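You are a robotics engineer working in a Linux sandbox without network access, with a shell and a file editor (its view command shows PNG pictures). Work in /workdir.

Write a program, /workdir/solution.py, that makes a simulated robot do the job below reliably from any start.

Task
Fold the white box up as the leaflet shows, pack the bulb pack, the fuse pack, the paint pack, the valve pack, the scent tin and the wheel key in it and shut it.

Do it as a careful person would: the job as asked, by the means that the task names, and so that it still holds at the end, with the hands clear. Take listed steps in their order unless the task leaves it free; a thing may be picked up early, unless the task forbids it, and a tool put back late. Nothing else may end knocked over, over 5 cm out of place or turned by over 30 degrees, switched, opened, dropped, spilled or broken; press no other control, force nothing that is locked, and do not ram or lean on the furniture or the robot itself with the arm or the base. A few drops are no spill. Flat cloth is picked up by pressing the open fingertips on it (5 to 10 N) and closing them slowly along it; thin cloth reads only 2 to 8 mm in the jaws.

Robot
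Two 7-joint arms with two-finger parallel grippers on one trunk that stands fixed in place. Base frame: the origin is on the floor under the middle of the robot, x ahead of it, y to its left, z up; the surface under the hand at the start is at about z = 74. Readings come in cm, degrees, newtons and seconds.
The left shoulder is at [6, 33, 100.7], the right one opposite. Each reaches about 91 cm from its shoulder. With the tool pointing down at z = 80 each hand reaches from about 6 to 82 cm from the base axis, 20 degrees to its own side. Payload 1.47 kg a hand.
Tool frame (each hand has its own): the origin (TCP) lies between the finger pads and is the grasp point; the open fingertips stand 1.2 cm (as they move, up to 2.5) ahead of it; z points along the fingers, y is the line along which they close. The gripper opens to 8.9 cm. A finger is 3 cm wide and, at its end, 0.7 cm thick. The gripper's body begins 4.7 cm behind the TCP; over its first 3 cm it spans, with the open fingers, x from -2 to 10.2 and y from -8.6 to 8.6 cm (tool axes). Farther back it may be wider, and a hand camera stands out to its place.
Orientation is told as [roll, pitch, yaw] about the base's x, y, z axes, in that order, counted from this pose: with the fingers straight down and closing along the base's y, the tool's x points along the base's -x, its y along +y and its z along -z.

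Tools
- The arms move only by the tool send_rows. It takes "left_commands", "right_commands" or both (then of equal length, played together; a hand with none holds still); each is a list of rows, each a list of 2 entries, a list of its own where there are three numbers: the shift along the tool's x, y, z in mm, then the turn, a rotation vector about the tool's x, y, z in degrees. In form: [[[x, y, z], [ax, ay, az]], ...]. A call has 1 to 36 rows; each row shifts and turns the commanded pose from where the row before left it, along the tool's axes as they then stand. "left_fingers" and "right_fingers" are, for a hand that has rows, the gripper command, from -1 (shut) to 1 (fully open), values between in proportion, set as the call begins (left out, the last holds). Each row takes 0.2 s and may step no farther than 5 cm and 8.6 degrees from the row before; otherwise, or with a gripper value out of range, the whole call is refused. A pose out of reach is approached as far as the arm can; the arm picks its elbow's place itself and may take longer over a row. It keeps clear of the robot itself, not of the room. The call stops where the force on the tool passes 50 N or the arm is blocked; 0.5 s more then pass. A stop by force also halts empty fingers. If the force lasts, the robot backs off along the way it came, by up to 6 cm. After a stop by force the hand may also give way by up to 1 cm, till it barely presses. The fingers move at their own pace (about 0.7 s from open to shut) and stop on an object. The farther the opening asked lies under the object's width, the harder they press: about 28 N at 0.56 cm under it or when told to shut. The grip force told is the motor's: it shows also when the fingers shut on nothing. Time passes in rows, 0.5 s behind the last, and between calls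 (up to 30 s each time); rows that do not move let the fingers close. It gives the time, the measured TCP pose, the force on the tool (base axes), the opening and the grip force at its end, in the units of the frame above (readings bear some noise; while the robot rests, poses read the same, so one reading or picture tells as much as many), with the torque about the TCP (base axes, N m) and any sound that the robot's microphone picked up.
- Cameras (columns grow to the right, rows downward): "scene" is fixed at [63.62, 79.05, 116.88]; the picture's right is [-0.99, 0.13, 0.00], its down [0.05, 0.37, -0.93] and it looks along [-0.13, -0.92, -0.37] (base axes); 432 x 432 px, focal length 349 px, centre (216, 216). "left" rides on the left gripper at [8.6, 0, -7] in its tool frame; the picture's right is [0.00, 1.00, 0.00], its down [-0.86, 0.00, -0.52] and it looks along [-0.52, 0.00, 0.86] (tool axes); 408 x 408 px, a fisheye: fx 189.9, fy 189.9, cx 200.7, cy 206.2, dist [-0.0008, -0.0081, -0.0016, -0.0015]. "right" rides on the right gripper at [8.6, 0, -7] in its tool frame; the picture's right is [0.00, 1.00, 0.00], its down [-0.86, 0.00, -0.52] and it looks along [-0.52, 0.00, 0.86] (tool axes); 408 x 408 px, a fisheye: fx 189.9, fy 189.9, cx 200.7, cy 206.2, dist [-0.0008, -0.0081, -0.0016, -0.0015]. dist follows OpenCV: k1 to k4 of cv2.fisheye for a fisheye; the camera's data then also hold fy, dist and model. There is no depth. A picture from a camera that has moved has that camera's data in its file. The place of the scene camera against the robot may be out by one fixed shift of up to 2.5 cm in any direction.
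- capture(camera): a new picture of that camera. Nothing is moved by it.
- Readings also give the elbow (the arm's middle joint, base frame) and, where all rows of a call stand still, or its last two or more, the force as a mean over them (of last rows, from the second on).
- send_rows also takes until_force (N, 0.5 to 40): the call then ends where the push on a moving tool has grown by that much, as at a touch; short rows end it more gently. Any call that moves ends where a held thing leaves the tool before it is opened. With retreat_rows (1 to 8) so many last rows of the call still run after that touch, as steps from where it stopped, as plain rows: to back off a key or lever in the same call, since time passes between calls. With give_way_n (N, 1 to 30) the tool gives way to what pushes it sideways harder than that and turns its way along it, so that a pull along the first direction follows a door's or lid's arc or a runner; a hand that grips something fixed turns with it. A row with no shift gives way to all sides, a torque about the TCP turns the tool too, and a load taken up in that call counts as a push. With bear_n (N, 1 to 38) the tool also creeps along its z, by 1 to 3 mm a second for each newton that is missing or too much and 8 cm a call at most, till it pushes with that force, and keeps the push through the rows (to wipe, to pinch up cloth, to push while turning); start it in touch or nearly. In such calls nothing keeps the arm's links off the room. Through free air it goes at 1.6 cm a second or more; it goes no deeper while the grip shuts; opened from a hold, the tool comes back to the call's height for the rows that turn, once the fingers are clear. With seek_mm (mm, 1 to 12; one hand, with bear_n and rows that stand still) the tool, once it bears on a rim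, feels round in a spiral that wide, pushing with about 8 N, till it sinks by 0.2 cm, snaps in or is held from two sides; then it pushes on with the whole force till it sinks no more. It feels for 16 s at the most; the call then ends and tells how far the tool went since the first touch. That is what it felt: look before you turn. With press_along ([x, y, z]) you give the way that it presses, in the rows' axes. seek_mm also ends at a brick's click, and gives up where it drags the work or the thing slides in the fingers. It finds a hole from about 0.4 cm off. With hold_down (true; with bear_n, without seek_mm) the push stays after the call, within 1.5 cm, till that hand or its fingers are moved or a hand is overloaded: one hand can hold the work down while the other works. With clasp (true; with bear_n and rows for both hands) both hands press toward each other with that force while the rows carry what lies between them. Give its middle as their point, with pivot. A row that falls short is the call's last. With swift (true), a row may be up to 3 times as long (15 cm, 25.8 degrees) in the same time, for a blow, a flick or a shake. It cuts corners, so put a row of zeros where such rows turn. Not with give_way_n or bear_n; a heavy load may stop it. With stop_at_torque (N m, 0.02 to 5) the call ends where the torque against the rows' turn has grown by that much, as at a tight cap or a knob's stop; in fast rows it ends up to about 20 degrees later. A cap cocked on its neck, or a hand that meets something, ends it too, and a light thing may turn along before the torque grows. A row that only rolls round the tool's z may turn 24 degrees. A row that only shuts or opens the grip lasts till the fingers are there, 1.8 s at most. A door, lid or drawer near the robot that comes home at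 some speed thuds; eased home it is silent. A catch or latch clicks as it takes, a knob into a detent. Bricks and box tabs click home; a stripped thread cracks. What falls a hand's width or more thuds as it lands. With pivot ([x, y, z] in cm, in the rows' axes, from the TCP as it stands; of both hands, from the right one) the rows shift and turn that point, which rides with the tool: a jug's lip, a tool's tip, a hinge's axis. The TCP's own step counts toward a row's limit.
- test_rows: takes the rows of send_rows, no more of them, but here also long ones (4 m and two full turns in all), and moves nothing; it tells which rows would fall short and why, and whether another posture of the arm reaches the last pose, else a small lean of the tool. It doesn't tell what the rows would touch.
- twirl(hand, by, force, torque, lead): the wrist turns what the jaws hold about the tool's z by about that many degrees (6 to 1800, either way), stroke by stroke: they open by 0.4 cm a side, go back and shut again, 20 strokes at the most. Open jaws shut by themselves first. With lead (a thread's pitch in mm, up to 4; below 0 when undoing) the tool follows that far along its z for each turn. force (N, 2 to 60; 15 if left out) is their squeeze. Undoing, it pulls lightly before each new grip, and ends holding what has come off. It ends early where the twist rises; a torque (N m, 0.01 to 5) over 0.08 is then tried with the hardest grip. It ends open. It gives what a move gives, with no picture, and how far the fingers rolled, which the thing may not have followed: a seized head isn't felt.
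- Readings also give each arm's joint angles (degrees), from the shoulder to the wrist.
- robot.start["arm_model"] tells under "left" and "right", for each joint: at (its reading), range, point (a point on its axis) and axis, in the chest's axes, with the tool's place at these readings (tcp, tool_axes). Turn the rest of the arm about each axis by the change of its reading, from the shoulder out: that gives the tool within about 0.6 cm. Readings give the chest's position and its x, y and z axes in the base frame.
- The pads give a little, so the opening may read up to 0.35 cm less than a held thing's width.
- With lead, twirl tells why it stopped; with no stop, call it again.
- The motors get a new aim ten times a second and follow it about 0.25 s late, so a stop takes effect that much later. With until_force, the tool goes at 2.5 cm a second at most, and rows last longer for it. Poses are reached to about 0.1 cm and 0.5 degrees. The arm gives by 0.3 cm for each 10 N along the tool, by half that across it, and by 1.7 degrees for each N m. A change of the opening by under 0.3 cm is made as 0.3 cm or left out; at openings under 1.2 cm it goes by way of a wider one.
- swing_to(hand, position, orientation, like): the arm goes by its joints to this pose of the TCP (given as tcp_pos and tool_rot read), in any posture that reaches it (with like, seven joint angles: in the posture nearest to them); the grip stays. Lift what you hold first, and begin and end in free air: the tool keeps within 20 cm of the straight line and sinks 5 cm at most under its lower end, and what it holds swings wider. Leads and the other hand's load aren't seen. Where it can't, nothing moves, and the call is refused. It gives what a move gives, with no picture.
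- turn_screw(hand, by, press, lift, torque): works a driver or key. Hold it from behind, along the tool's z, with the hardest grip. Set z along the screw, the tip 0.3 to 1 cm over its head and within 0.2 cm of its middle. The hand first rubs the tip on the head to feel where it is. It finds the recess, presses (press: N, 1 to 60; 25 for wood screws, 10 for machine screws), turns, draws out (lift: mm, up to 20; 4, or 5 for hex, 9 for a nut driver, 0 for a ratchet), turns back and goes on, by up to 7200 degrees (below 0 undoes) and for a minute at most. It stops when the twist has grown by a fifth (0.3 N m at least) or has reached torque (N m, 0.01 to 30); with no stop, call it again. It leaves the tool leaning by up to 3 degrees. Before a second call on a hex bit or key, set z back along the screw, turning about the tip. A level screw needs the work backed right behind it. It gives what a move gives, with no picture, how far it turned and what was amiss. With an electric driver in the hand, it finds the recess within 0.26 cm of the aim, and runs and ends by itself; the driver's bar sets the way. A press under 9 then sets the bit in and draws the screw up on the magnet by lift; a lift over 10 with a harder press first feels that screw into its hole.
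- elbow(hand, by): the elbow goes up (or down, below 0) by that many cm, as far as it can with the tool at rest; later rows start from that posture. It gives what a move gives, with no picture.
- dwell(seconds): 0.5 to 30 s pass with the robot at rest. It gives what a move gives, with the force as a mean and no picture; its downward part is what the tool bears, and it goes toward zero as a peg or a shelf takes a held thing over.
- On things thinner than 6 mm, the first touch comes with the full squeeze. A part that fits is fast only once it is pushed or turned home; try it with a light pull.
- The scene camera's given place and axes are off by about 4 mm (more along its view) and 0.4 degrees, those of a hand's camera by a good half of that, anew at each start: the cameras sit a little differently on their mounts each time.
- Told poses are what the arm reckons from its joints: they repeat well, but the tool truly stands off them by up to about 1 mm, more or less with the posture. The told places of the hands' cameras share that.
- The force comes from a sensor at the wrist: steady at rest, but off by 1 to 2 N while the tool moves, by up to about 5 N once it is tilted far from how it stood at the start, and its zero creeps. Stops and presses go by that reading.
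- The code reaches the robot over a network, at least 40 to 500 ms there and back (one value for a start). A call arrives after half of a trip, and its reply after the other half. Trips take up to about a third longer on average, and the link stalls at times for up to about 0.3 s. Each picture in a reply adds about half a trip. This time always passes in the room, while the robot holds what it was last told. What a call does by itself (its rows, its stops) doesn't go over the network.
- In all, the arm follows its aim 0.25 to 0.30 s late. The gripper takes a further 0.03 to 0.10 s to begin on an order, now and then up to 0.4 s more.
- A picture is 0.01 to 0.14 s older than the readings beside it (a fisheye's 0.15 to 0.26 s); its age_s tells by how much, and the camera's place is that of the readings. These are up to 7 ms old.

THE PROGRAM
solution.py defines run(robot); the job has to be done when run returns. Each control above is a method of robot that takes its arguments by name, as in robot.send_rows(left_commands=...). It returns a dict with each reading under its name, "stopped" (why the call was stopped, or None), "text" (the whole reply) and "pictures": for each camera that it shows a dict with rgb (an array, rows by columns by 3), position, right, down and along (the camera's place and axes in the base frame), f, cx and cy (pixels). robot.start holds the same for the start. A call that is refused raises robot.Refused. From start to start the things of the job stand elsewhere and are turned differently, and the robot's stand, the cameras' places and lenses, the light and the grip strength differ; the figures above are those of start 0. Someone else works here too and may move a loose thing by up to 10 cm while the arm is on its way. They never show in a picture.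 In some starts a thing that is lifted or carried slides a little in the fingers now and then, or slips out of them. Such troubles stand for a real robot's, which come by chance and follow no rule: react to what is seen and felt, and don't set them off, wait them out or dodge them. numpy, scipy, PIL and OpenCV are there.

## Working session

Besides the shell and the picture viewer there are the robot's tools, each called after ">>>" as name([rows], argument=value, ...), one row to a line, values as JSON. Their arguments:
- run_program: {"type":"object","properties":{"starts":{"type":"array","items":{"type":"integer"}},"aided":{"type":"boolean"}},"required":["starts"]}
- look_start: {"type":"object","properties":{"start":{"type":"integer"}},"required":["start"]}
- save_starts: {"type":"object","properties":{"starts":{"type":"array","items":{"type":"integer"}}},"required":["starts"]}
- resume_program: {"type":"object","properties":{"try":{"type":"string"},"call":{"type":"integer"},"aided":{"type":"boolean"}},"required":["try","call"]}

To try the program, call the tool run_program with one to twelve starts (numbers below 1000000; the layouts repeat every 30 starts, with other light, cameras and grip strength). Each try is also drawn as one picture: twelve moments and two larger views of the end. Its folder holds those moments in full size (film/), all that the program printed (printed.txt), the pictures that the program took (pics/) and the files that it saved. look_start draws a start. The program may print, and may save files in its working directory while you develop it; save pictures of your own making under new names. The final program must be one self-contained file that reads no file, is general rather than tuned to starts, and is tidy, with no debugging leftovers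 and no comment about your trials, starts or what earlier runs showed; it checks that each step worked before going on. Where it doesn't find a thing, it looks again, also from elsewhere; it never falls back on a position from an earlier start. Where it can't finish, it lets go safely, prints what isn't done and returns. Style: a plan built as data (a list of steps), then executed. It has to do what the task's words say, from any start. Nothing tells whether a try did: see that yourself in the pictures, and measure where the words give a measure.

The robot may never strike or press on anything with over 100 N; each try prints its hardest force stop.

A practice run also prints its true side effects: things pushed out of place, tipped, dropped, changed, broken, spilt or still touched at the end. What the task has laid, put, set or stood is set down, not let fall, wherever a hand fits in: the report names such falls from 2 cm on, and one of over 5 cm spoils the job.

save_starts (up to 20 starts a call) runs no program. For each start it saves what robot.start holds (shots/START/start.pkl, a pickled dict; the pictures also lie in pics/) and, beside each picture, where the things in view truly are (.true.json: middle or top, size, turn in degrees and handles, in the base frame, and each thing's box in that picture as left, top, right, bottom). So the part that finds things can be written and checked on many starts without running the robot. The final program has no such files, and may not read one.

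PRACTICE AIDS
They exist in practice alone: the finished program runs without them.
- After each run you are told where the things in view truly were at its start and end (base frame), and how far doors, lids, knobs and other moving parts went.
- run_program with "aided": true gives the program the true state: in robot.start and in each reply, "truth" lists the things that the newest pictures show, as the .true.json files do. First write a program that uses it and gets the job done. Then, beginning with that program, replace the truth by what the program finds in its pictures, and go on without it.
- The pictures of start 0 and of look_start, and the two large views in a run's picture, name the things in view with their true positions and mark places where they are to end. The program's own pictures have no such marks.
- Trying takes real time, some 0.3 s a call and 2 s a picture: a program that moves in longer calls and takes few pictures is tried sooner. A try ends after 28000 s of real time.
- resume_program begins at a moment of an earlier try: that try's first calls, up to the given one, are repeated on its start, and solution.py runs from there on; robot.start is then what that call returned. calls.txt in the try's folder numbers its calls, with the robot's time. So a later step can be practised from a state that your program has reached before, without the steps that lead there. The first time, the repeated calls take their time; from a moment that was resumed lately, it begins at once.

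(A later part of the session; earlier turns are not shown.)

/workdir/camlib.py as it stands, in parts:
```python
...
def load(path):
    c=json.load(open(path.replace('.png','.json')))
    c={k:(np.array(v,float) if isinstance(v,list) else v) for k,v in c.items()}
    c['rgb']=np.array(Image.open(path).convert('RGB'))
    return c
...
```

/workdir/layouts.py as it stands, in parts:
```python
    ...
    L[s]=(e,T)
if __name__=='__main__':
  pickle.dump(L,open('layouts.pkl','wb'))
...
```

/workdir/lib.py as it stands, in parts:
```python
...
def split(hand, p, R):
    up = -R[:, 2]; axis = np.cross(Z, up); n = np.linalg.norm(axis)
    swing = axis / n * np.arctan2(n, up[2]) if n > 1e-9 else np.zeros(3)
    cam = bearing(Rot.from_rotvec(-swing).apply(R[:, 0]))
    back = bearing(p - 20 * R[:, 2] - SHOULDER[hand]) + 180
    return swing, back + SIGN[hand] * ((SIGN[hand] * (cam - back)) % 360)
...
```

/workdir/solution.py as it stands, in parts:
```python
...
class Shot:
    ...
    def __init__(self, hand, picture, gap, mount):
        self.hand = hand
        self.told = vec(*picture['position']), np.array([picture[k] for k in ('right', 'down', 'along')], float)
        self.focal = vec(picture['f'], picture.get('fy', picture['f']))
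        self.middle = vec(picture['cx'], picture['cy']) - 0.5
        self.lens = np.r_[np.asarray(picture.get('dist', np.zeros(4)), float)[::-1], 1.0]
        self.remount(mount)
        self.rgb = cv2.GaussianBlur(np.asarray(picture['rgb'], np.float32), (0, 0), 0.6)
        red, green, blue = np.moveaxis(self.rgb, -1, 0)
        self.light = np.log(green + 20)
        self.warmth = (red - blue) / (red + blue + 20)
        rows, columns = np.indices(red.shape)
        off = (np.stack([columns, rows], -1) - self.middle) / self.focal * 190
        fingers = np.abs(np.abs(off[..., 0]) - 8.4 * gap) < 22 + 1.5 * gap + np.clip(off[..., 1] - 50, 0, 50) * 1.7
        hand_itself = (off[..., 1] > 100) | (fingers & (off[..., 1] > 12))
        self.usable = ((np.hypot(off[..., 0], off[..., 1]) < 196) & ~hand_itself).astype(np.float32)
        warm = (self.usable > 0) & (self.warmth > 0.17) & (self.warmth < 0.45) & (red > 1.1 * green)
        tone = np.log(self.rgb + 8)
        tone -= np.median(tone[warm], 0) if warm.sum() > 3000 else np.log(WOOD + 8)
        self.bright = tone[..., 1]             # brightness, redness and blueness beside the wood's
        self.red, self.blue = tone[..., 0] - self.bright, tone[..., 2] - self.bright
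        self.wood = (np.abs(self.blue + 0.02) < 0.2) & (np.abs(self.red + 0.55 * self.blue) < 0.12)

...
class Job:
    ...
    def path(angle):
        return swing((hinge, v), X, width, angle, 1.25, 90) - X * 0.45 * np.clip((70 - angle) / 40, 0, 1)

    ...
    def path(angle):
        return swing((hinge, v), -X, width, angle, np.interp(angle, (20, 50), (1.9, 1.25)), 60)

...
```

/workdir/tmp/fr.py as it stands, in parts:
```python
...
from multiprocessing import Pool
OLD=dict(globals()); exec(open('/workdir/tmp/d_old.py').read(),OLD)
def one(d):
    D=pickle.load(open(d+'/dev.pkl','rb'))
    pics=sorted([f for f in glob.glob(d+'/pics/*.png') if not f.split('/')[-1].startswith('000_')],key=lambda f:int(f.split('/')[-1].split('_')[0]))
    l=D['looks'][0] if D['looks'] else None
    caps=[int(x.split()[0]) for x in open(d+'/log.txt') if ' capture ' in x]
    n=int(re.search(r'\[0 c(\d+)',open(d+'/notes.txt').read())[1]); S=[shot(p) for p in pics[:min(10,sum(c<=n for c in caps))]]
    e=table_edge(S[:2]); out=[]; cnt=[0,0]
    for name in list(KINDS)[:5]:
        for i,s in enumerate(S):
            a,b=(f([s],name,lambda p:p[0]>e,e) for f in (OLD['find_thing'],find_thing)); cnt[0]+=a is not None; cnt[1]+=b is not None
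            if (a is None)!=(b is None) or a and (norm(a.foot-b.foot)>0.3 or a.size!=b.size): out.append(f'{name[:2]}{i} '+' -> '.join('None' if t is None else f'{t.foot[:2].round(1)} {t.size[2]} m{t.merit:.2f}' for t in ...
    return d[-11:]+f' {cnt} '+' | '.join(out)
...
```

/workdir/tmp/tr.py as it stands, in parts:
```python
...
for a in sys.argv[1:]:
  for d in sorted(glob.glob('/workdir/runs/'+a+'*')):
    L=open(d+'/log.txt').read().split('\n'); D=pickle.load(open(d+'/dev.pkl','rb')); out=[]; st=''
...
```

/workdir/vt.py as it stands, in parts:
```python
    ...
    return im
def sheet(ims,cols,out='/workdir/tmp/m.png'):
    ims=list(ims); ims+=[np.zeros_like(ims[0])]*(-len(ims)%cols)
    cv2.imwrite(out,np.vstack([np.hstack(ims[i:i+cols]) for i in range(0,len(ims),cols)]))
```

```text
start 110: the program ran to its end; ended at 1168 s after 523 calls; force stops 0; side effects: none; picture: runs/081_start110/film.png
truly, at the start (base frame, cm): white box middle [55.2, 11.7, 74.1], turned 166.0 degrees; bulb pack middle [75.0, -25.7, 75.7], turned -14.0 degrees; white box inside top [55.1, 11.5, 74.3], turned 166.0 degrees; fuse pack middle [57.4, -32.2, 75.0], turned -117.0 degrees; paint pack middle [71.1, -14.0, 75.3], turned -140.0 degrees; valve pack middle [54.5, 45.8, 75.1], turned 66.0 degrees; scent tin middle [71.7, 43.4, 75.3], turned 128.0 degrees; wheel key middle [69.4, 33.8, 75.8], turned -59.0 degrees; white box right front ear middle [45.7, 25.2, 74.1], turned to -0.0 degrees (shut 90.0, open 0.0); white box right side middle [43.0, 14.8, 74.1], turned to 0.0 degrees (shut 90.0, open 0.0); white box front wall middle [57.8, 21.9, 74.1], turned to -0.0 degrees (shut 90.0, open 0.0); white box wall top middle [58.5, 24.6, 74.1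], turned to -0.0 degrees (shut 90.0, open 0.0); white box inner wall middle [59.1, 27.2, 74.1], turned to 0.0 degrees (shut 90.0, open 0.0); white box right back ear middle [40.4, 4.6, 74.1], turned to 0.0 degrees (shut 90.0, open 0.0); white box back wall middle [52.6, 1.4, 74.1], turned to -0.0 degrees (shut 90.0, open 0.0); white box left front ear middle [70.0, 19.0, 74.1], turned to -0.0 degrees (shut 90.0, open 0.0)
truly, at the end (base frame, cm): white box inside top [47.6, 8.8, 74.3], turned 179.0 degrees; white box wall top middle [47.7, 16.9, 79.0], turned to 89.7 degrees (shut 90.0, open 0.0); white box front wall middle [47.7, 17.2, 76.6], turned to 89.4 degrees (shut 90.0, open 0.0); white box inner wall middle [47.7, 16.5, 76.6], turned to 89.5 degrees (shut 90.0, open 0.0); white box lid flap middle [47.7, 16.0, 76.3], turned to 84.7 degrees (shut 90.0, open 0.0); white box lid middle [47.6, 8.3, 78.6], turned to 94.9 degrees (shut 90.0, open 0.0); white box right side middle [37.5, 9.1, 76.6], turned to 89.6 degrees (shut 90.0, open 0.0); white box left lid wing middle [57.3, 8.4, 76.8], turned to 90.6 degrees (shut 90.0, open 0.0); white box left side middle [57.8, 8.9, 76.6], turned to 89.6 degrees (shut 90.0, open 0.0); white box back wall middle [47.5, 0.7, 76.6], turned to 87.5 degrees (shut 90.0, open 0.0)
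truly, parts that move: white box right front ear turns from 90 (shut) to 0 (open) degrees: -0 at the start, -5.6 to 138.9 on the way, 89.6 at the end; white box right side turns from 90 (shut) to 0 (open) degrees: 0 at the start, 0 to 137.1 on the way, 89.6 at the end; white box front wall turns from 90 (shut) to 0 (open) degrees: -0 at the start, -0 to 92.3 on the way, 89.4 at the end; white box wall top turns from 90 (shut) to 0 (open) degrees: -0 at the start, -0 to 98 on the way, 89.7 at the end; white box inner wall turns from 90 (shut) to 0 (open) degrees: 0 at the start, 0 to 109.3 on the way, 89.5 at the end; white box right back ear turns from 90 (shut) to 0 (open) degrees: 0 at the start, -5.6 to 142.2 on the way, 90.3 at the end; white box back wall turns from 90 (shut) to 0 (open) degrees: -0 at the start, -1.3 to 90.5 on the way, 87.5 at the end; white box left front ear turns from 90 (shut) to 0 (open) degrees: -0 at the start, -12.5 to 139.6 on the way, 89.6 at the end
While trying to roll the front wall over the ears: the front wall jams.
The box is folded, packed and shut.

start 111: the program ran to its end; ended at 1216 s after 550 calls; force stops 0; side effects: none; picture: runs/081_start111/film.png
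truly, at the start (base frame, cm): white box middle [58.2, 7.8, 74.1], turned -177.0 degrees; bulb pack middle [87.7, -29.8, 75.7], turned -153.0 degrees; white box inside top [58.2, 7.7, 74.3], turned -177.0 degrees; fuse pack middle [82.4, -38.7, 75.0], turned 5.0 degrees; paint pack middle [53.5, -39.7, 75.3], turned 16.0 degrees; valve pack middle [57.7, 40.5, 75.1], turned -100.0 degrees; scent tin middle [79.9, 24.2, 75.3], turned 177.0 degrees; wheel key middle [48.1, 30.7, 75.8], turned 41.0 degrees; white box right lid wing middle [47.9, -13.8, 74.1], turned to 0.0 degrees (shut 90.0, open 0.0); white box right front ear middle [45.0, 17.8, 74.1], turned to -0.0 degrees (shut 90.0, open 0.0); white box right back ear middle [46.3, -3.4, 74.1], turned to 0.0 degrees (shut 90.0, open 0.0); white box lid flap middle [60.0, -22.4, 74.1], turned to 0.0 degrees (shut 90.0, open 0.0); white box lid middle [59.4, -12.8, 74.1], turned to 0.0 degrees (shut 90.0, open 0.0); white box inner wall middle [57.2, 23.8, 74.1], turned to 0.0 degrees (shut 90.0, open 0.0); white box wall top middle [57.4, 21.1, 74.1], turned to -0.0 degrees (shut 90.0, open 0.0); white box front wall middle [57.5, 18.4, 74.1], turned to -0.0 degrees (shut 90.0, open 0.0)
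truly, at the end (base frame, cm): white box inside top [52.7, 8.9, 74.3], turned -180.0 degrees; white box wall top middle [52.7, 17.0, 79.0], turned to 88.7 degrees (shut 90.0, open 0.0); white box front wall middle [52.7, 17.3, 76.6], turned to 89.4 degrees (shut 90.0, open 0.0); white box inner wall middle [52.7, 16.6, 76.6], turned to 90.5 degrees (shut 90.0, open 0.0); white box lid flap middle [52.7, 16.1, 76.4], turned to 85.0 degrees (shut 90.0, open 0.0); white box lid middle [52.7, 8.4, 78.6], turned to 94.7 degrees (shut 90.0, open 0.0); white box right side middle [42.6, 9.1, 76.6], turned to 89.6 degrees (shut 90.0, open 0.0); white box left lid wing middle [62.3, 8.7, 76.8], turned to 93.0 degrees (shut 90.0, open 0.0); white box left side middle [62.9, 9.1, 76.6], turned to 89.6 degrees (shut 90.0, open 0.0); white box back wall middle [52.8, 0.8, 76.6], turned to 87.5 degrees (shut 90.0, open 0.0)
truly, parts that move: white box right lid wing turns from 90 (shut) to 0 (open) degrees: 0 at the start, 0 to 149.8 on the way, 89.1 at the end; white box right front ear turns from 90 (shut) to 0 (open) degrees: -0 at the start, -6.5 to 139 on the way, 89.6 at the end; white box right back ear turns from 90 (shut) to 0 (open) degrees: 0 at the start, -6.5 to 143.6 on the way, 89.5 at the end; white box lid flap turns from 90 (shut) to 0 (open) degrees: 0 at the start, 0 to 102.3 on the way, 85 at the end; white box lid turns from 90 (shut) to 0 (open) degrees: 0 at the start, -1.5 to 94.7 on the way, 94.7 at the end; white box inner wall turns from 90 (shut) to 0 (open) degrees: 0 at the start, 0 to 109.1 on the way, 90.5 at the end; white box wall top turns from 90 (shut) to 0 (open) degrees: -0 at the start, -0 to 98.3 on the way, 88.7 at the end; white box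 front wall turns from 90 (shut) to 0 (open) degrees: -0 at the start, -0 to 90.6 on the way, 89.4 at the end
The box is folded, packed and shut.

start 112: the program ran to its end; ended at 1178 s after 550 calls; force stops 0; side effects: none; picture: runs/081_start112/film.png
truly, at the start (base frame, cm): white box middle [61.4, -2.8, 74.1], turned -5.0 degrees; bulb pack middle [50.0, -35.7, 75.7], turned 133.0 degrees; white box inside top [61.5, -2.6, 74.3], turned -5.0 degrees; fuse pack middle [47.1, -24.1, 75.0], turned -69.0 degrees; paint pack middle [57.7, -26.7, 75.3], turned 85.0 degrees; valve pack middle [84.2, 46.6, 75.1], turned 33.0 degrees; scent tin middle [59.0, 45.1, 75.3], turned 20.0 degrees; wheel key middle [46.3, 28.7, 75.8], turned 56.0 degrees; white box left lid wing middle [51.8, 19.1, 74.1], turned to 0.0 degrees (shut 90.0, open 0.0); white box left back ear middle [49.9, 8.9, 74.1], turned to 0.0 degrees (shut 90.0, open 0.0); white box left front ear middle [48.0, -12.3, 74.1], turned to -0.0 degrees (shut 90.0, open 0.0); white box left side middle [48.9, -1.6, 74.1], turned to 0.0 degrees (shut 90.0, open 0.0); white box lid middle [63.3, 17.8, 74.1], turned to 0.0 degrees (shut 90.0, open 0.0); white box inner wall middle [60.0, -18.7, 74.1], turned to -0.0 degrees (shut 90.0, open 0.0); white box wall top middle [60.2, -16.0, 74.1], turned to -0.0 degrees (shut 90.0, open 0.0); white box front wall middle [60.5, -13.3, 74.1], turned to -0.0 degrees (shut 90.0, open 0.0)
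truly, at the end (base frame, cm): white box inside top [52.8, -8.8, 74.3], turned -1.0 degrees; white box wall top middle [52.8, -16.8, 79.0], turned to 89.2 degrees (shut 90.0, open 0.0); white box front wall middle [52.8, -17.1, 76.6], turned to 89.4 degrees (shut 90.0, open 0.0); white box inner wall middle [52.8, -16.4, 76.6], turned to 90.0 degrees (shut 90.0, open 0.0); white box lid flap middle [52.8, -16.1, 76.4], turned to 88.0 degrees (shut 90.0, open 0.0); white box lid middle [52.8, -8.5, 78.7], turned to 92.2 degrees (shut 90.0, open 0.0); white box left lid wing middle [43.1, -8.6, 76.8], turned to 89.3 degrees (shut 90.0, open 0.0); white box left side middle [42.7, -8.8, 76.6], turned to 89.4 degrees (shut 90.0, open 0.0); white box right lid wing middle [62.5, -8.8, 76.8], turned to 91.7 degrees (shut 90.0, open 0.0); white box right side middle [63.0, -9.1, 76.6], turned to 89.4 degrees (shut 90.0, open 0.0); white box back wall middle [52.9, -0.8, 76.6], turned to 90.0 degrees (shut 90.0, open 0.0)
truly, parts that move: white box left lid wing turns from 90 (shut) to 0 (open) degrees: 0 at the start, 0 to 149.6 on the way, 89.3 at the end; white box left back ear turns from 90 (shut) to 0 (open) degrees: 0 at the start, -7.1 to 140.7 on the way, 89.6 at the end; white box left front ear turns from 90 (shut) to 0 (open) degrees: -0 at the start, -7.1 to 137.5 on the way, 89.6 at the end; white box left side turns from 90 (shut) to 0 (open) degrees: 0 at the start, 0 to 137.9 on the way, 89.4 at the end; white box lid turns from 90 (shut) to 0 (open) degrees: 0 at the start, -1.5 to 92.2 on the way, 92.2 at the end; white box inner wall turns from 90 (shut) to 0 (open) degrees: -0 at the start, -0 to 108.8 on the way, 90 at the end; white box wall top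 turns from 90 (shut) to 0 (open) degrees: -0 at the start, -0 to 97.7 on the way, 89.2 at the end; white box front wall turns from 90 (shut) to 0 (open) degrees: -0 at the start, -0 to 90.6 on the way, 89.4 at the end
The box is folded, packed and shut.

start 113: the program ran to its end; ended at 1434 s after 554 calls; force stops 0; side effects: none; picture: runs/081_start113/film.png
truly, at the start (base frame, cm): white box middle [63.5, -19.6, 74.1], turned -2.0 degrees; bulb pack middle [59.4, -58.9, 75.7], turned 105.0 degrees; white box inside top [63.5, -19.4, 74.3], turned -2.0 degrees; fuse pack middle [48.7, -43.0, 75.0], turned -45.0 degrees; paint pack middle [45.9, -31.6, 75.3], turned -83.0 degrees; valve pack middle [53.3, 27.1, 75.1], turned -27.0 degrees; scent tin middle [65.2, 19.7, 75.3], turned 155.0 degrees; wheel key middle [72.5, 24.7, 75.8], turned -173.0 degrees; white box left front ear middle [50.6, -30.0, 74.1], turned to -0.0 degrees (shut 90.0, open 0.0); white box left side middle [50.9, -19.2, 74.1], turned to 0.0 degrees (shut 90.0, open 0.0); white box left lid wing middle [52.5, 1.7, 74.1], turned to 0.0 degrees (shut 90.0, open 0.0); white box left back ear middle [51.2, -8.7, 74.1], turned to 0.0 degrees (shut 90.0, open 0.0); white box front wall middle [63.2, -30.2, 74.1], turned to -0.0 degrees (shut 90.0, open 0.0); white box lid middle [64.0, 1.0, 74.1], turned to 0.0 degrees (shut 90.0, open 0.0); white box wall top middle [63.1, -32.9, 74.1], turned to -0.0 degrees (shut 90.0, open 0.0); white box inner wall middle [63.0, -35.6, 74.1], turned to 0.0 degrees (shut 90.0, open 0.0)
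truly, at the end (base frame, cm): white box inside top [52.7, -8.8, 74.3], turned 0.0 degrees; white box wall top middle [52.8, -16.9, 79.0], turned to 89.3 degrees (shut 90.0, open 0.0); white box front wall middle [52.8, -17.2, 76.6], turned to 89.4 degrees (shut 90.0, open 0.0); white box inner wall middle [52.8, -16.5, 76.6], turned to 89.9 degrees (shut 90.0, open 0.0); white box lid flap middle [52.8, -16.0, 76.4], turned to 85.0 degrees (shut 90.0, open 0.0); white box lid middle [52.7, -8.3, 78.6], turned to 94.7 degrees (shut 90.0, open 0.0); white box left lid wing middle [43.0, -8.6, 76.8], turned to 89.4 degrees (shut 90.0, open 0.0); white box left side middle [42.6, -9.0, 76.6], turned to 89.6 degrees (shut 90.0, open 0.0); white box right lid wing middle [62.4, -8.5, 76.8], turned to 90.6 degrees (shut 90.0, open 0.0); white box right side middle [62.9, -9.0, 76.6], turned to 89.6 degrees (shut 90.0, open 0.0); white box back wall middle [52.7, -0.8, 76.6], turned to 87.5 degrees (shut 90.0, open 0.0)
truly, parts that move: white box left front ear turns from 90 (shut) to 0 (open) degrees: -0 at the start, -8.7 to 139.7 on the way, 89.6 at the end; white box left side turns from 90 (shut) to 0 (open) degrees: 0 at the start, 0 to 138.7 on the way, 89.6 at the end; white box left lid wing turns from 90 (shut) to 0 (open) degrees: 0 at the start, 0 to 149.6 on the way, 89.4 at the end; white box left back ear turns from 90 (shut) to 0 (open) degrees: 0 at the start, -8.7 to 141.7 on the way, 89.4 at the end; white box front wall turns from 90 (shut) to 0 (open) degrees: -0 at the start, -0 to 90.6 on the way, 89.4 at the end; white box lid turns from 90 (shut) to 0 (open) degrees: 0 at the start, -1.5 to 94.7 on the way, 94.7 at the end; white box wall top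 turns from 90 (shut) to 0 (open) degrees: -0 at the start, -0 to 98.6 on the way, 89.3 at the end; white box inner wall turns from 90 (shut) to 0 (open) degrees: 0 at the start, 0 to 109 on the way, 89.9 at the end
While trying to make room for the folding: the scent tin is not in the grip.
The box is folded, packed and shut.

start 114: the program ran to its end; ended at 1096 s after 503 calls; force stops 0; side effects: none; picture: runs/081_start114/film.png
truly, at the start (base frame, cm): white box middle [57.5, -1.0, 74.1], turned -5.0 degrees; bulb pack middle [64.7, -36.9, 75.7], turned -84.0 degrees; white box inside top [57.6, -0.8, 74.3], turned -5.0 degrees; fuse pack middle [79.2, -31.6, 75.0], turned 13.0 degrees; paint pack middle [47.6, -33.4, 75.3], turned 37.0 degrees; valve pack middle [49.6, 39.5, 75.1], turned -144.0 degrees; scent tin middle [67.8, 35.7, 75.3], turned -172.0 degrees; wheel key middle [73.3, 53.2, 75.8], turned -30.0 degrees; white box left lid wing middle [47.7, 20.8, 74.1], turned to 0.0 degrees (shut 90.0, open 0.0); white box left front ear middle [44.2, -10.7, 74.1], turned to -0.0 degrees (shut 90.0, open 0.0); white box left back ear middle [45.9, 10.5, 74.1], turned to 0.0 degrees (shut 90.0, open 0.0); white box inner wall middle [56.3, -17.0, 74.1], turned to -0.0 degrees (shut 90.0, open 0.0); white box wall top middle [56.5, -14.3, 74.1], turned to -0.0 degrees (shut 90.0, open 0.0); white box front wall middle [56.7, -11.6, 74.1], turned to -0.0 degrees (shut 90.0, open 0.0); white box lid middle [59.2, 19.5, 74.1], turned to 0.0 degrees (shut 90.0, open 0.0); white box left side middle [45.0, 0.0, 74.1], turned to 0.0 degrees (shut 90.0, open 0.0)
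truly, at the end (base frame, cm): white box inside top [52.7, -9.0, 74.3], turned 0.0 degrees; white box wall top middle [52.7, -17.1, 79.0], turned to 88.6 degrees (shut 90.0, open 0.0); white box front wall middle [52.7, -17.4, 76.6], turned to 89.4 degrees (shut 90.0, open 0.0); white box inner wall middle [52.7, -16.7, 76.6], turned to 90.6 degrees (shut 90.0, open 0.0); white box lid flap middle [52.7, -16.2, 76.4], turned to 85.0 degrees (shut 90.0, open 0.0); white box lid middle [52.7, -8.5, 78.7], turned to 94.7 degrees (shut 90.0, open 0.0); white box left lid wing middle [43.0, -8.7, 76.8], turned to 89.5 degrees (shut 90.0, open 0.0); white box left side middle [42.5, -9.2, 76.6], turned to 89.6 degrees (shut 90.0, open 0.0); white box right lid wing middle [62.3, -8.8, 76.8], turned to 92.1 degrees (shut 90.0, open 0.0); white box right side middle [62.9, -9.3, 76.6], turned to 89.6 degrees (shut 90.0, open 0.0); white box back wall middle [52.8, -0.9, 76.6], turned to 87.5 degrees (shut 90.0, open 0.0)
truly, parts that move: white box left lid wing turns from 90 (shut) to 0 (open) degrees: 0 at the start, 0 to 150 on the way, 89.5 at the end; white box left front ear turns from 90 (shut) to 0 (open) degrees: -0 at the start, -10.2 to 136.4 on the way, 89.6 at the end; white box left back ear turns from 90 (shut) to 0 (open) degrees: 0 at the start, -10.2 to 145.8 on the way, 89.4 at the end; white box inner wall turns from 90 (shut) to 0 (open) degrees: -0 at the start, -0 to 109 on the way, 90.6 at the end; white box wall top turns from 90 (shut) to 0 (open) degrees: -0 at the start, -0 to 98.6 on the way, 88.6 at the end; white box front wall turns from 90 (shut) to 0 (open) degrees: -0 at the start, -0 to 90.8 on the way, 89.4 at the end; white box lid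 turns from 90 (shut) to 0 (open) degrees: 0 at the start, -1.5 to 94.7 on the way, 94.7 at the end; white box left side turns from 90 (shut) to 0 (open) degrees: 0 at the start, 0 to 139.4 on the way, 89.6 at the end
The box is folded, packed and shut.
```

```bash
cd /workdir; md5sum solution.py tmp/final_081.py; cat > tmp/cap.py <<'E'
"""cap.py run call ... : sheet of pictures of a run without a dev log; negative numbers count captures from the end"""
import glob,cv2,sys,numpy as np
def caps(d):
    c=[int(l.split()[0]) for l in open(d+'/calls.txt') if 'capture' in l]
    p=sorted([f for f in glob.glob(d+'/pics/*.png') if not f.split('/')[-1].startswith('000_')],key=lambda f:int(f.split('/')[-1].split('_')[0]))
    return dict(zip(c,p[-len(c):]))
def sheet(ims,n):
    ims+= [np.zeros_like(ims[0])]*(-len(ims)%n)
    cv2.imwrite('/workdir/tmp/m.png',np.vstack([np.hstack(ims[i:i+n]) for i in range(0,len(ims),n)]))
if __name__=='__main__':
    P=caps(glob.glob('/workdir/runs/'+sys.argv[1]+'*')[0]); ims=[]
    for c in map(int,sys.argv[2:]):
        c=list(P)[c] if c<0 else c
        im=cv2.resize(cv2.imread(P[c]),None,fx=1.2,fy=1.2,interpolation=cv2.INTER_CUBIC)[:400]; cv2.putText(im,str(c)+P[c][-9:-4],(5,20),0,0.6,(0,255,255),2); ims.append(im)
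    sheet(ims,3)
E
cat > tmp/packed.py <<'E'
import sys,json; sys.path.insert(0,'/workdir/tmp')
from cap import *
ims=[]
for d in sorted(glob.glob('/workdir/runs/'+sys.argv[1]+'*')):
    P=caps(d)
    c=[k for k,f in P.items() if abs(json.load(open(f[:-3]+'json'))['position'][2]-98)<0.6 and abs(json.load(open(f[:-3]+'json'))['position'][1])<14]
    T={int(l.split()[0]):float(l.split()[1]) for l in open(d+'/calls.txt')}
    c=[k for k in c if T[k]<T[c[-1]]-40][-1]
    im=cv2.resize(cv2.imread(P[c])[10:250,70:330],None,fx=1.4,fy=1.4,interpolation=cv2.INTER_CUBIC); cv2.putText(im,d.split('start')[1]+' c%d'%c,(5,20),0,0.6,(0,255,255),2); ims.append(im)
sheet(ims,4)
E
python tmp/packed.py 081
```

```text
d1c452560b09819326aa7da77632e901  solution.py
d1c452560b09819326aa7da77632e901  tmp/final_081.py
```

View /workdir/tmp/m.png

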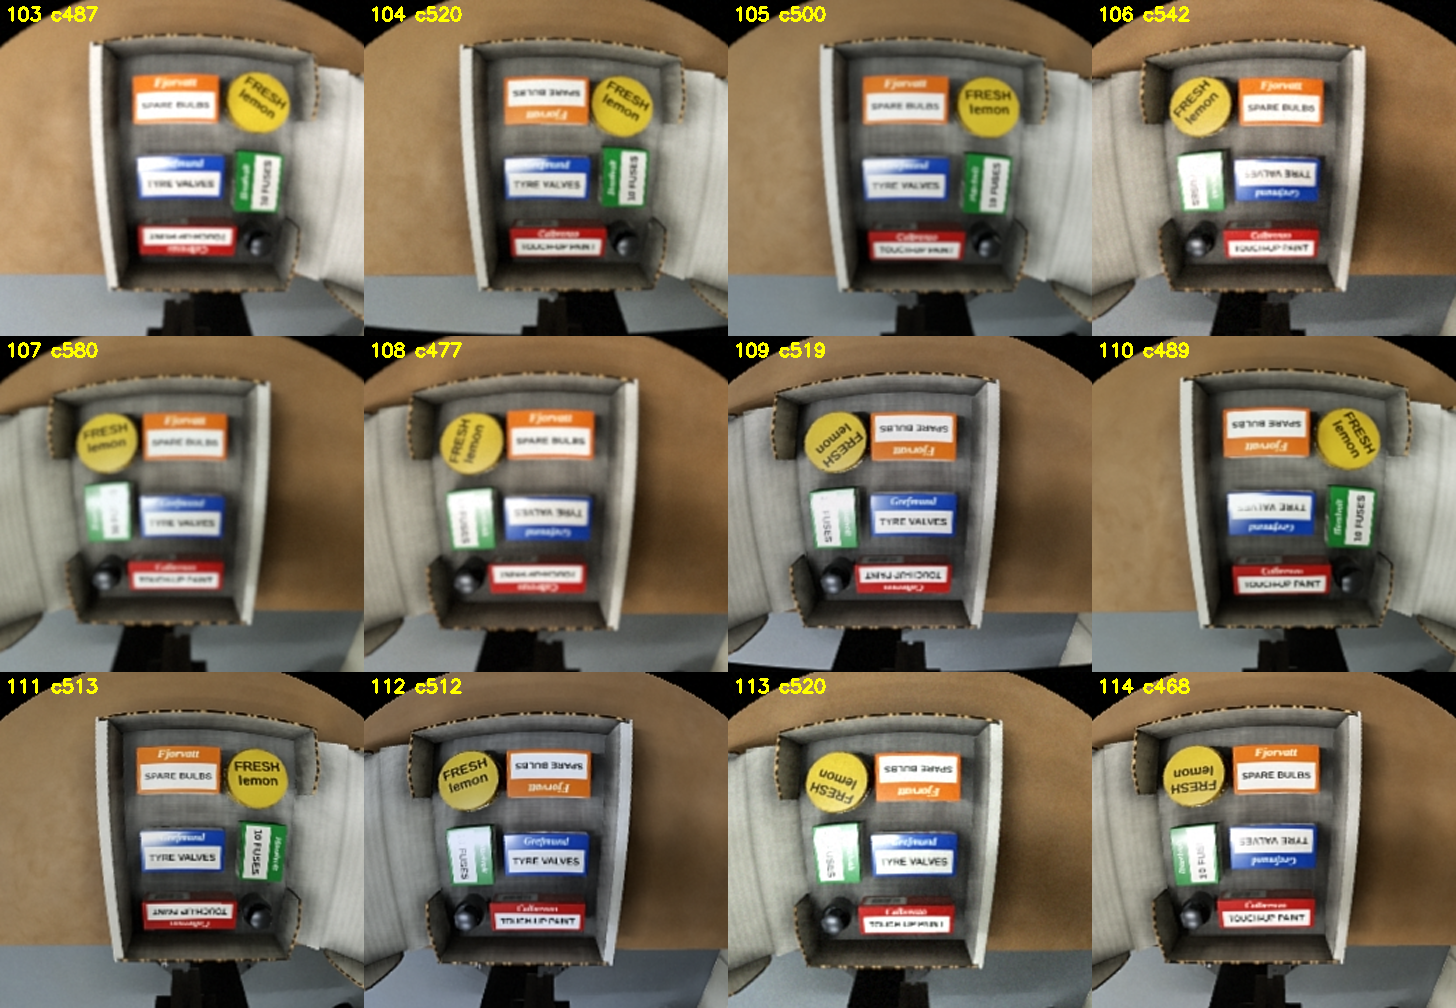

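```bash
cd /workdir && md5sum solution.py tmp/final_081.py && wc -l solution.py && ls && ls src && ls -d */ | head -50
```

```text
d1c452560b09819326aa7da77632e901  solution.py
d1c452560b09819326aa7da77632e901  tmp/final_081.py
1710 solution.py
build.py
camlib.py
dev.py
dev_collect.py
dev_tail.py
e1.py
e2.py
e3.py
e4.py
e5.py
e6.py
f1.py
f2.py
f3.py
f4.py
f5.py
f6.py
f7.py
jl.sh
l1.sh
layouts.pkl
layouts.py
lg.sh
lib.py
lk.py
mont.py
pics
pv.py
runs
shots
sm.py
solution.py
src
start0
steps.py
t.py
tmp
vt.py
a_geometry.py
b_box.py
c_vision.py
d_things.py
e_rig.py
f_look.py
g_fold.py
h_pack.py
i_plan.py
pics/
runs/
shots/
src/
start0/
tmp/
```

```bash
cd /workdir && sed -n 1,420p solution.py
```

```text
"""Fold the white mailer box, pack the six things in it and shut it.

The flat blank is laid along the table's edge so that a finger gets under its panels. One hand holds
it down while the other folds each panel past square, because the creases spring back. The hand
cameras measure the box and its folds after every step. Lengths are in cm, angles in degrees.
"""
from collections import namedtuple
from contextlib import suppress
from functools import partial
from itertools import product

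import cv2
import numpy as np
from scipy.ndimage import map_coordinates
from scipy.optimize import least_squares, minimize
from scipy.spatial.transform import Rotation

X, Y, Z = np.eye(3)
TABLE = 74.0
SIGN = {'left': 1, 'right': -1}
TRIES = 4


class Trouble(Exception):
    """A step went wrong; it may be tried again after a new look."""


# ---------------------------------------------------------------- geometry

def vec(*values):
    return np.array(values, float)


def norm(v):
    return float(np.linalg.norm(v))


def unit(v):
    return v / (np.linalg.norm(v, axis=-1, keepdims=True) + 1e-12)


def cos(angle):
    return np.cos(np.radians(angle))


def sin(angle):
    return np.sin(np.radians(angle))


def wrap(angle, period=360):
    return (angle + period / 2) % period - period / 2


def heading(angle):
    return vec(cos(angle), sin(angle), 0)


def bearing(v):
    return float(np.degrees(np.arctan2(v[1], v[0])))


def spin(rotvec):
    return Rotation.from_rotvec(np.radians(rotvec)).as_matrix()


def turn(a, b):
    """Rotation vector from orientation a to orientation b, in the axes of a."""
    return np.degrees(Rotation.from_matrix(a.T @ b).as_rotvec())


def tool(camera=0, toward=0, lean=0):
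    """Fingers down with the camera on the given bearing, the wrist then leant toward another bearing."""
    x = heading(camera)
    return spin(heading(toward + 90) * lean) @ np.c_[x, np.cross(-Z, x), -Z]


# ---------------------------------------------------------------- the box
# Box axes: origin on the table under the middle of the base, a away from the robot, v toward the lid.

CARD, HALF = 0.3, 0.15                         # the card's thickness, and half of it
SIDE, FRONT, BACK = 10.16, -8.16, 8.16         # where the creases lie on the flat blank
TOP, INNER, LID, WING, FLAP, EAR = -12.97, -13.62, 12.97, 9.7, 28.27, 7.83
WALL, TUCK = 4.8, 3.9                          # width of a wall, and of a wing or the flap
Panel = namedtuple('Panel', 'parent hinge out outline')
ENDS = {'far': 1, 'near': -1}


def blank_panels():
    def across(parent, v, out, half):
        return Panel(parent, vec(0, v, HALF), out, half + [(-a, w) for a, w in half[::-1]])

    panels = {
        'base': across(None, 0, Y, [(SIDE, FRONT), (SIDE, BACK)]),
        'front wall': across('base', FRONT, -Y, [(SIDE, TOP), (SIDE, FRONT)]),
        'wall top': across('front wall', TOP, -Y, [(9.95, INNER), (9.95, TOP)]),
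        'inner wall': across('wall top', INNER, -Y, [(3.7, -18.2), (4.0, -18.5), (7.2, -18.5), (7.5, -18.2),
                                                     (9.55, -18.2), (9.85, INNER)]),
        'back wall': across('base', BACK, Y, [(10.0, BACK), (10.0, LID)]),
        'lid': across('back wall', LID, Y, [(WING, LID), (WING, FLAP)]),
        'flap': across('lid', FLAP, Y, [(9.1, FLAP), (8.0, 32.2)]),
    }
    for end, s in ENDS.items():
        for name, parent, hinge, out, outline in (
            ('side', 'base', (SIDE, 0), X, [(SIDE, -EAR), (14.95, -EAR), (14.95, EAR), (SIDE, EAR)]),
            ('front ear', end + ' side', (0, -EAR), -Y,
             [(10.45, -13.7), (13.85, -13.7), (14.8, -11.8), (14.8, -EAR), (10.45, -EAR)]),
            ('back ear', end + ' side', (0, EAR), Y,
             [(10.45, EAR), (14.8, EAR), (14.8, 11.3), (13.8, 13.25), (10.45, 13.25)]),
            ('wing', 'lid', (WING, 0), X,
             [(WING, 13.5), (11.1, 14.2), (12.1, 15.2), (13.6, 18), (13.6, 26), (WING, 27.5)]),
        ):
            flip = vec(s, 1, 1)
            panels[f'{end} {name}'] = Panel(parent, vec(*hinge, HALF) * flip, out * flip,
                                            [(s * a, v) for a, v in outline[::s]])
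    return panels


PANELS = blank_panels()
NAMES = list(PANELS)
STEEPEST = 100                                 # no crease stays folded farther


def outline_points():
    """Rows of: panel, crease that the point lies on (or -1), point, way along the edge, way out."""
    rows = []
    for i, name in enumerate(NAMES):
        corners = np.array([(a, v, HALF) for a, v in PANELS[name].outline])
        for p, q in zip(corners, np.roll(corners, -1, 0)):
            along, n = unit(q - p), int(norm(q - p) / 0.6)
            for point in (p + (q - p) * (k + 0.5) / n for k in range(n)):
                crease = -1
                for j, (other, panel) in enumerate(PANELS.items()):
                    joined = other == name or panel.parent == name
                    inside = cv2.pointPolygonTest(np.float32(panel.outline), tuple(point[:2]), True) > -0.02
                    if j and joined and inside and abs((point - panel.hinge) @ panel.out) < 0.02:
                        crease = j
                rows.append([i, crease, *point, *along, *np.cross(along, Z)])
    table = np.array(rows)
    return table[:, 0].astype(int), table[:, 1].astype(int), table[:, 2:5], table[:, 5:8], table[:, 8:]


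OWNER, CREASE, POINT, ALONG, OUTWARD = outline_points()


class Box:
    """Where the box lies, which way its lid points and how far each panel is folded."""

    def __init__(self, x, y, lid, folds=None):
        self.centre, self.lid = vec(x, y, TABLE), lid
        self.folds = dict(folds or dict.fromkeys(NAMES, 0.0))
        self.side = 1 if sin(lid) > 0 else -1
        self.axes = np.c_[self.side * heading(lid - 90), heading(lid), Z]
        self.rear, self.fore = ('left', 'right')[::self.side]      # the hands on the lid's and the front's side

    def moved(self, dx=0.0, dy=0.0, dturn=0.0, folds=None):
        return Box(self.centre[0] + dx, self.centre[1] + dy, self.lid + dturn, {**self.folds, **(folds or {})})

    def folded(self, folds, slack=0):
        return all(self.folds[name] >= least - slack for name, least in folds.items())

    def world(self, point):
        return self.centre + np.asarray(point, float) @ self.axes.T

    def local(self, point):
        return (point - self.centre) @ self.axes

    def encloses(self, points, margin=0.0):
        """Whether points lie over the base."""
        return np.all(np.abs(self.local(points)[..., :2]) < vec(SIDE, BACK) + margin, -1)

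    def at(self, point, rot, spot):
        """The hand's pose that puts a spot of the tool on a point; point and rot are in box axes."""
        return self.world(vec(*point) - rot @ vec(*spot)), self.axes @ rot @ np.diag([1.0, self.side, 1.0])

    def spot_of(self, pose, spot):
        return self.local(pose[0] + pose[1] @ (vec(*spot) * vec(1, self.side, 1)))

    def frames(self):
        """For each panel, the rotation and the shift that take the flat blank's points to the base frame."""
        bends = spin([np.cross(p.out, Z) * self.folds[name] for name, p in PANELS.items()])
        placed = {None: (self.axes, self.centre)}
        for (name, panel), bend in zip(PANELS.items(), bends):
            rot, shift = placed[panel.parent]
            placed[name] = rot @ bend, shift + rot @ (panel.hinge - bend @ panel.hinge)
        return np.array([placed[n][0] for n in NAMES]), np.array([placed[n][1] for n in NAMES])

    def rim(self):
        """The outline's points in the base frame."""
        rots, shifts = self.frames()
        return np.einsum('nij,nj->ni', rots[OWNER], POINT) + shifts[OWNER]

    def top(self):
        """The height of the highest panel above the table."""
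        return self.rim()[:, 2].max() - TABLE

    def corners(self):
        return [np.array([(a, v, HALF) for a, v in p.outline]) @ rot.T + shift
                for p, rot, shift in zip(PANELS.values(), *self.frames())]


# ---------------------------------------------------------------- pictures

WOOD = vec(144, 112, 75)
GLARE = 0.3                                    # pixels by which white card looks larger than it is
CELL = 0.5                                     # the map of the table top
MAP_X, MAP_Y = np.arange(20, 110, CELL), np.arange(-80, 80, CELL)
MAP = np.stack([*np.meshgrid(MAP_X, MAP_Y, indexing='ij'), np.full((len(MAP_X), len(MAP_Y)), TABLE)], -1)


def cells(points):
    """Map column and row of points, as OpenCV draws them."""
    return np.stack([points[..., 1] - MAP_Y[0], points[..., 0] - MAP_X[0]], -1) / CELL


def pick(image, uv, order=1):
    return map_coordinates(image, [uv[..., 1], uv[..., 0]], order=order, mode='constant')


class Shot:
    """A picture from a hand's camera, with what is needed to measure in it."""

    def __init__(self, hand, picture, gap, mount):
        self.hand = hand
        self.told = vec(*picture['position']), np.array([picture[k] for k in ('right', 'down', 'along')], float)
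        self.focal = vec(picture['f'], picture.get('fy', picture['f']))
        self.middle = vec(picture['cx'], picture['cy']) - 0.5
        self.lens = np.r_[np.asarray(picture.get('dist', np.zeros(4)), float)[::-1], 1.0]
        self.remount(mount)
        self.rgb = cv2.GaussianBlur(np.asarray(picture['rgb'], np.float32), (0, 0), 0.6)
        red, green, blue = np.moveaxis(self.rgb, -1, 0)
        self.light = np.log(green + 20)
        self.warmth = (red - blue) / (red + blue + 20)
        rows, columns = np.indices(red.shape)
        off = (np.stack([columns, rows], -1) - self.middle) / self.focal * 190
        fingers = np.abs(np.abs(off[..., 0]) - 8.4 * gap) < 22 + 1.5 * gap + np.clip(off[..., 1] - 50, 0, 50) * 1.7
        hand_itself = (off[..., 1] > 100) | (fingers & (off[..., 1] > 12))
        self.usable = ((np.hypot(off[..., 0], off[..., 1]) < 196) & ~hand_itself).astype(np.float32)
        warm = (self.usable > 0) & (self.warmth > 0.17) & (self.warmth < 0.45) & (red > 1.1 * green)
        tone = np.log(self.rgb + 8)
        tone -= np.median(tone[warm], 0) if warm.sum() > 3000 else np.log(WOOD + 8)
        self.bright = tone[..., 1]             # brightness, redness and blueness beside the wood's
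        self.red, self.blue = tone[..., 0] - self.bright, tone[..., 2] - self.bright
        self.wood = (np.abs(self.blue + 0.02) < 0.2) & (np.abs(self.red + 0.55 * self.blue) < 0.12)

    def remount(self, mount):
        """Correct the told place of the camera by a shift and a turn in its own axes."""
        self.eye, self.axes = self.told[0] + mount[:3] @ self.told[1], spin(mount[3:]) @ self.told[1]

    def project(self, points):
        q = (points - self.eye) @ self.axes.T
        r = np.hypot(q[..., 0], q[..., 1]) + 1e-9
        angle = np.minimum(np.arctan2(r, q[..., 2]), 1.4)
        return self.middle + self.focal * q[..., :2] * (angle * np.polyval(self.lens, angle ** 2) / r)[..., None]

    def on_plane(self, uv, z):
        flat = (np.asarray(uv, float) - self.middle) / self.focal
        angle = radius = np.minimum(np.linalg.norm(flat, axis=-1, keepdims=True), 1.2)
        for _ in range(4):
            angle = radius / np.polyval(self.lens, angle ** 2)
        ray = np.concatenate([unit(flat) * np.sin(angle), np.cos(angle)], -1) @ self.axes
        return self.eye + ray * (z - self.eye[2]) / np.minimum(ray[..., 2:], -1e-3)

    def from_above(self):
        """Maps of the table's plane: where it shows bare wood, and where something white."""
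        uv = self.project(MAP)
        seen = pick(self.usable, uv, 0) > 0
        wood, blue, bright = (pick(np.float32(image), uv) for image in (self.wood, self.blue, self.bright))
        return seen & (wood > 0.5), seen & (blue > 0.22) & (blue < 0.55) & (bright > 0.1)

    def edge_strength(self, uv, normal, offsets, faint=0.15):
        """How much each place along the normals looks like an edge of card, from 0 to 1; a faint step gives half."""
        places = uv[:, None] + normal[:, None] * offsets[:, None]
        step = normal[:, None] * 0.9
        light, warmth = (pick(image, places + step) - pick(image, places - step)
                         for image in (self.light, self.warmth))
        raw = np.maximum(0.6 * np.abs(light) + 1.5 * np.where((warmth > 0) | (light > 0), warmth, 0), 0)
        return raw / (raw + faint)


# ---------------------------------------------------------------- finding the box

def outline_in(shot, box):
    """The outline points that a picture shows: their numbers, which face is seen, pixels and normals."""
    rots, shifts = box.frames()
    rot = rots[OWNER]
    point, along, outward = (np.einsum('nij,nj->ni', rot, v) for v in (POINT, ALONG, OUTWARD))
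    point += shifts[OWNER]
    face = np.sign(np.sum((shot.eye - point) * rot[:, :, 2], 1))
    point += HALF * face[:, None] * rot[:, :, 2]
    uv = shot.project(point)
    folded = vec(*(box.folds[n] for n in NAMES))[CREASE] > 40
    shown = (pick(shot.usable, uv, 0) > 0) & ((CREASE < 0) | (folded & (face < 0)))
    for i, panel in enumerate(PANELS.values()):
        start, eye = (point - shifts[i]) @ rots[i], (shot.eye - shifts[i]) @ rots[i]
        share = (HALF - start[:, 2]) / (eye[2] - start[:, 2] + 1e-9)
        crossing = (start + share[:, None] * (eye - start))[:, :2]
        corners = cv2.convexHull(np.float32(panel.outline))[:, 0]
        sides = np.roll(corners, -1, 0) - corners
        inside = np.all((crossing[:, None] - corners) * unit(sides[:, ::-1] * (-1, 1)) @ vec(1, 1) > -0.1, 1)
        shown &= ~(inside & (share > 0.005) & (share < 1) & (OWNER != i))
    run = shot.project(point + 0.2 * along) - uv
    shown &= np.linalg.norm(run, axis=1) > 0.3
    normal = unit(run[:, ::-1] * (1, -1))
    normal *= np.where(np.sum(normal * (shot.project(point + 0.2 * outward) - uv), 1) < 0, -1, 1)[:, None]
    return np.flatnonzero(shown), face[shown], uv[shown], normal[shown]


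def edge_matches(shot, box, reach):
    """For each outline point in view, the likeliest edge within reach (pixels) and its strength."""
    index, face, uv, normal = outline_in(shot, box)
    offsets = np.linspace(-reach, reach, int(8 * reach) + 1)
    strength = shot.edge_strength(uv, normal, offsets)
    best = np.argmax(strength * (1 - 0.25 * (offsets / reach) ** 2), 1)
    return index, face, uv + normal * (offsets[best, None] - GLARE), normal, strength[np.arange(len(best)), best]


def agreement(shots, box, reach=1.5):
    """The share of the outline in view that has an edge under it."""
    strength = np.concatenate([edge_matches(shot, box, reach)[4] for shot in shots])
    return float(np.sum(strength > 0.45) / (len(strength) + 10))


def fit_box(shots, box, free=(), mounts=None, reaches=(6, 3, 2)):
    """Lay the outline on the pictures' edges. Named folds and the cameras' mounts may be fitted too."""
    hands = sorted(mounts or ())
    slack = np.r_[[10, 10, 30], np.full(len(free), 8.0), np.tile([0.2] * 3 + [0.25] * 3, len(hands))]

    def trial(change):
        for shot in shots if hands else ():
            shot.remount(mounts[shot.hand] + change[3 + len(free):].reshape(-1, 6)[hands.index(shot.hand)])
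        return box.moved(*change[:3], {n: box.folds[n] + d for n, d in zip(free, change[3:])})

    def misfit(change, matches):
        rots, shifts = trial(change).frames()
        parts = []
        for shot, (index, face, target, normal, strength) in zip(shots, matches):
            point = np.einsum('nij,nj->ni', rots[OWNER[index]], POINT[index] + np.outer(face, Z) * HALF)
            error = np.sum((shot.project(point + shifts[OWNER[index]]) - target) * normal, 1)
            parts.append(np.sign(error) * np.sqrt(np.log1p(error ** 2)) * np.clip(3 * strength - 1, 0, 1))
        return np.concatenate(parts + [change / slack])

    change = np.zeros(len(slack))
    for reach in reaches:
        matches = [edge_matches(shot, trial(change), reach) for shot in shots]
        change = least_squares(misfit, change, args=(matches,), x_scale=slack, max_nfev=15).x
    box = trial(change)
    for hand, delta in zip(hands, change[3 + len(free):].reshape(-1, 6)):
        mounts[hand] = mounts[hand] + delta
    return box


def read_folds(shots, box, names, steepest=STEEPEST):
    """The box with one fold, or two in a row, set to the angles that fit the pictures best."""
    def score(angles, blur):
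        trial, total = box.moved(folds=dict(zip(names, angles))), 0.0
        for shot in shots:
            index, _, uv, normal = outline_in(shot, trial)
            strength = shot.edge_strength(uv, normal, np.arange(-blur, blur + 0.1, 0.6), 0.07).max(1)
            total += np.sum(strength[CREASE[index] != NAMES.index(names[0])] - 0.45)
        return total

    step, blur = (2.0, 0.6) if len(names) == 1 else (6.0, 1.8)
    best = max(product(*(np.arange(0, steepest, step) for _ in names)), key=lambda t: score(t, blur))
    best = max(product(*(t + np.arange(-4, 5) for t in best)), key=lambda t: score(t, 0.6))
    return box.moved(folds=dict(zip(names, best)))


def search_box(shot, box, turns, edge):
    """Find the box anywhere on the table by its white shape, trying it turned by each of the angles."""
    bare, white = shot.from_above()
    pad = 70
    evidence = np.pad((np.float32(white) - np.float32(bare)) * (MAP[..., 0] > edge), pad)
    found = []
    for angle in turns:
        trial, shape = box.moved(dturn=angle), np.zeros((2 * pad + 1, 2 * pad + 1), np.uint8)
        for corners in trial.corners():
            rise = np.minimum((corners[:, 2:] - TABLE) / (shot.eye[2] - TABLE), 0.6)
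            shadow = shot.eye + (corners - shot.eye) / (1 - rise)
            cv2.fillPoly(shape, [np.int32(np.round(cells(shadow) - cells(box.centre) + pad))], 1)
        template = 2 * np.float32(shape) - cv2.dilate(shape, np.ones((11, 11), np.uint8))
        _, best, _, (column, row) = cv2.minMaxLoc(cv2.matchTemplate(evidence, template, cv2.TM_CCORR))
        found.append((best, angle, MAP[row, column] - box.centre))
    _, angle, shift = max(found, key=lambda f: f[0])
    return box.moved(shift[0], shift[1], angle)


def table_edge(shots):
    """The x of the table's near edge, from pictures taken above the table; None if they don't show it."""
    xs, starts = np.arange(20, 60, 0.1), []
    for shot in shots:
        uv = shot.project(np.stack(np.broadcast_arrays(xs, shot.eye[1] + np.arange(-24, 25)[:, None], TABLE), -1))
        seen, wood = (np.uint8(pick(np.float32(image), uv) > 0.5) for image in (shot.usable, shot.wood))
        wood = cv2.morphologyEx(wood & seen, cv2.MORPH_OPEN, np.ones((1, 21), np.uint8))
        starts += [xs[i] for row, i in enumerate(np.argmax(wood, 1)) if i > 10 and seen[row, i - 10]]
    agreeing = [x for x in starts if sum(abs(x - other) < 0.3 for other in starts) >= 10]
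    return float(np.median([x for x in agreeing if x < min(agreeing) + 1])) if agreeing else None


# ---------------------------------------------------------------- finding the things to pack

def black_metal(shot):
    core = (shot.bright < -0.5) & (np.hypot(shot.red + 0.2, shot.blue - 0.33) < 0.22)
    return (cv2.dilate(np.uint8(core), np.ones((3, 3), np.uint8)) > 0) & (shot.blue < 0.55) & (shot.red > -0.42)


def black_on_card(red, blue, bright):
    """Shadows on the card are as dark as the metal, but warmer."""
    return (bright < -0.6) & (blue - red > 0.03) & (np.hypot(red, blue) < 0.2)


def tinted(low, high, least):
    """A test for a range of hues of some strength, on a picture's tones as they stand beside the card's."""
    def test(red, blue, bright):
        hue = np.degrees(np.arctan2(blue, red))
        return (np.hypot(red, blue) > least) & (hue > low) & (hue < high)

    return test


Kind = namedtuple('Kind', 'size round on_card on_wood share', defaults=[0.17])     # share: of it that shows its colour
```

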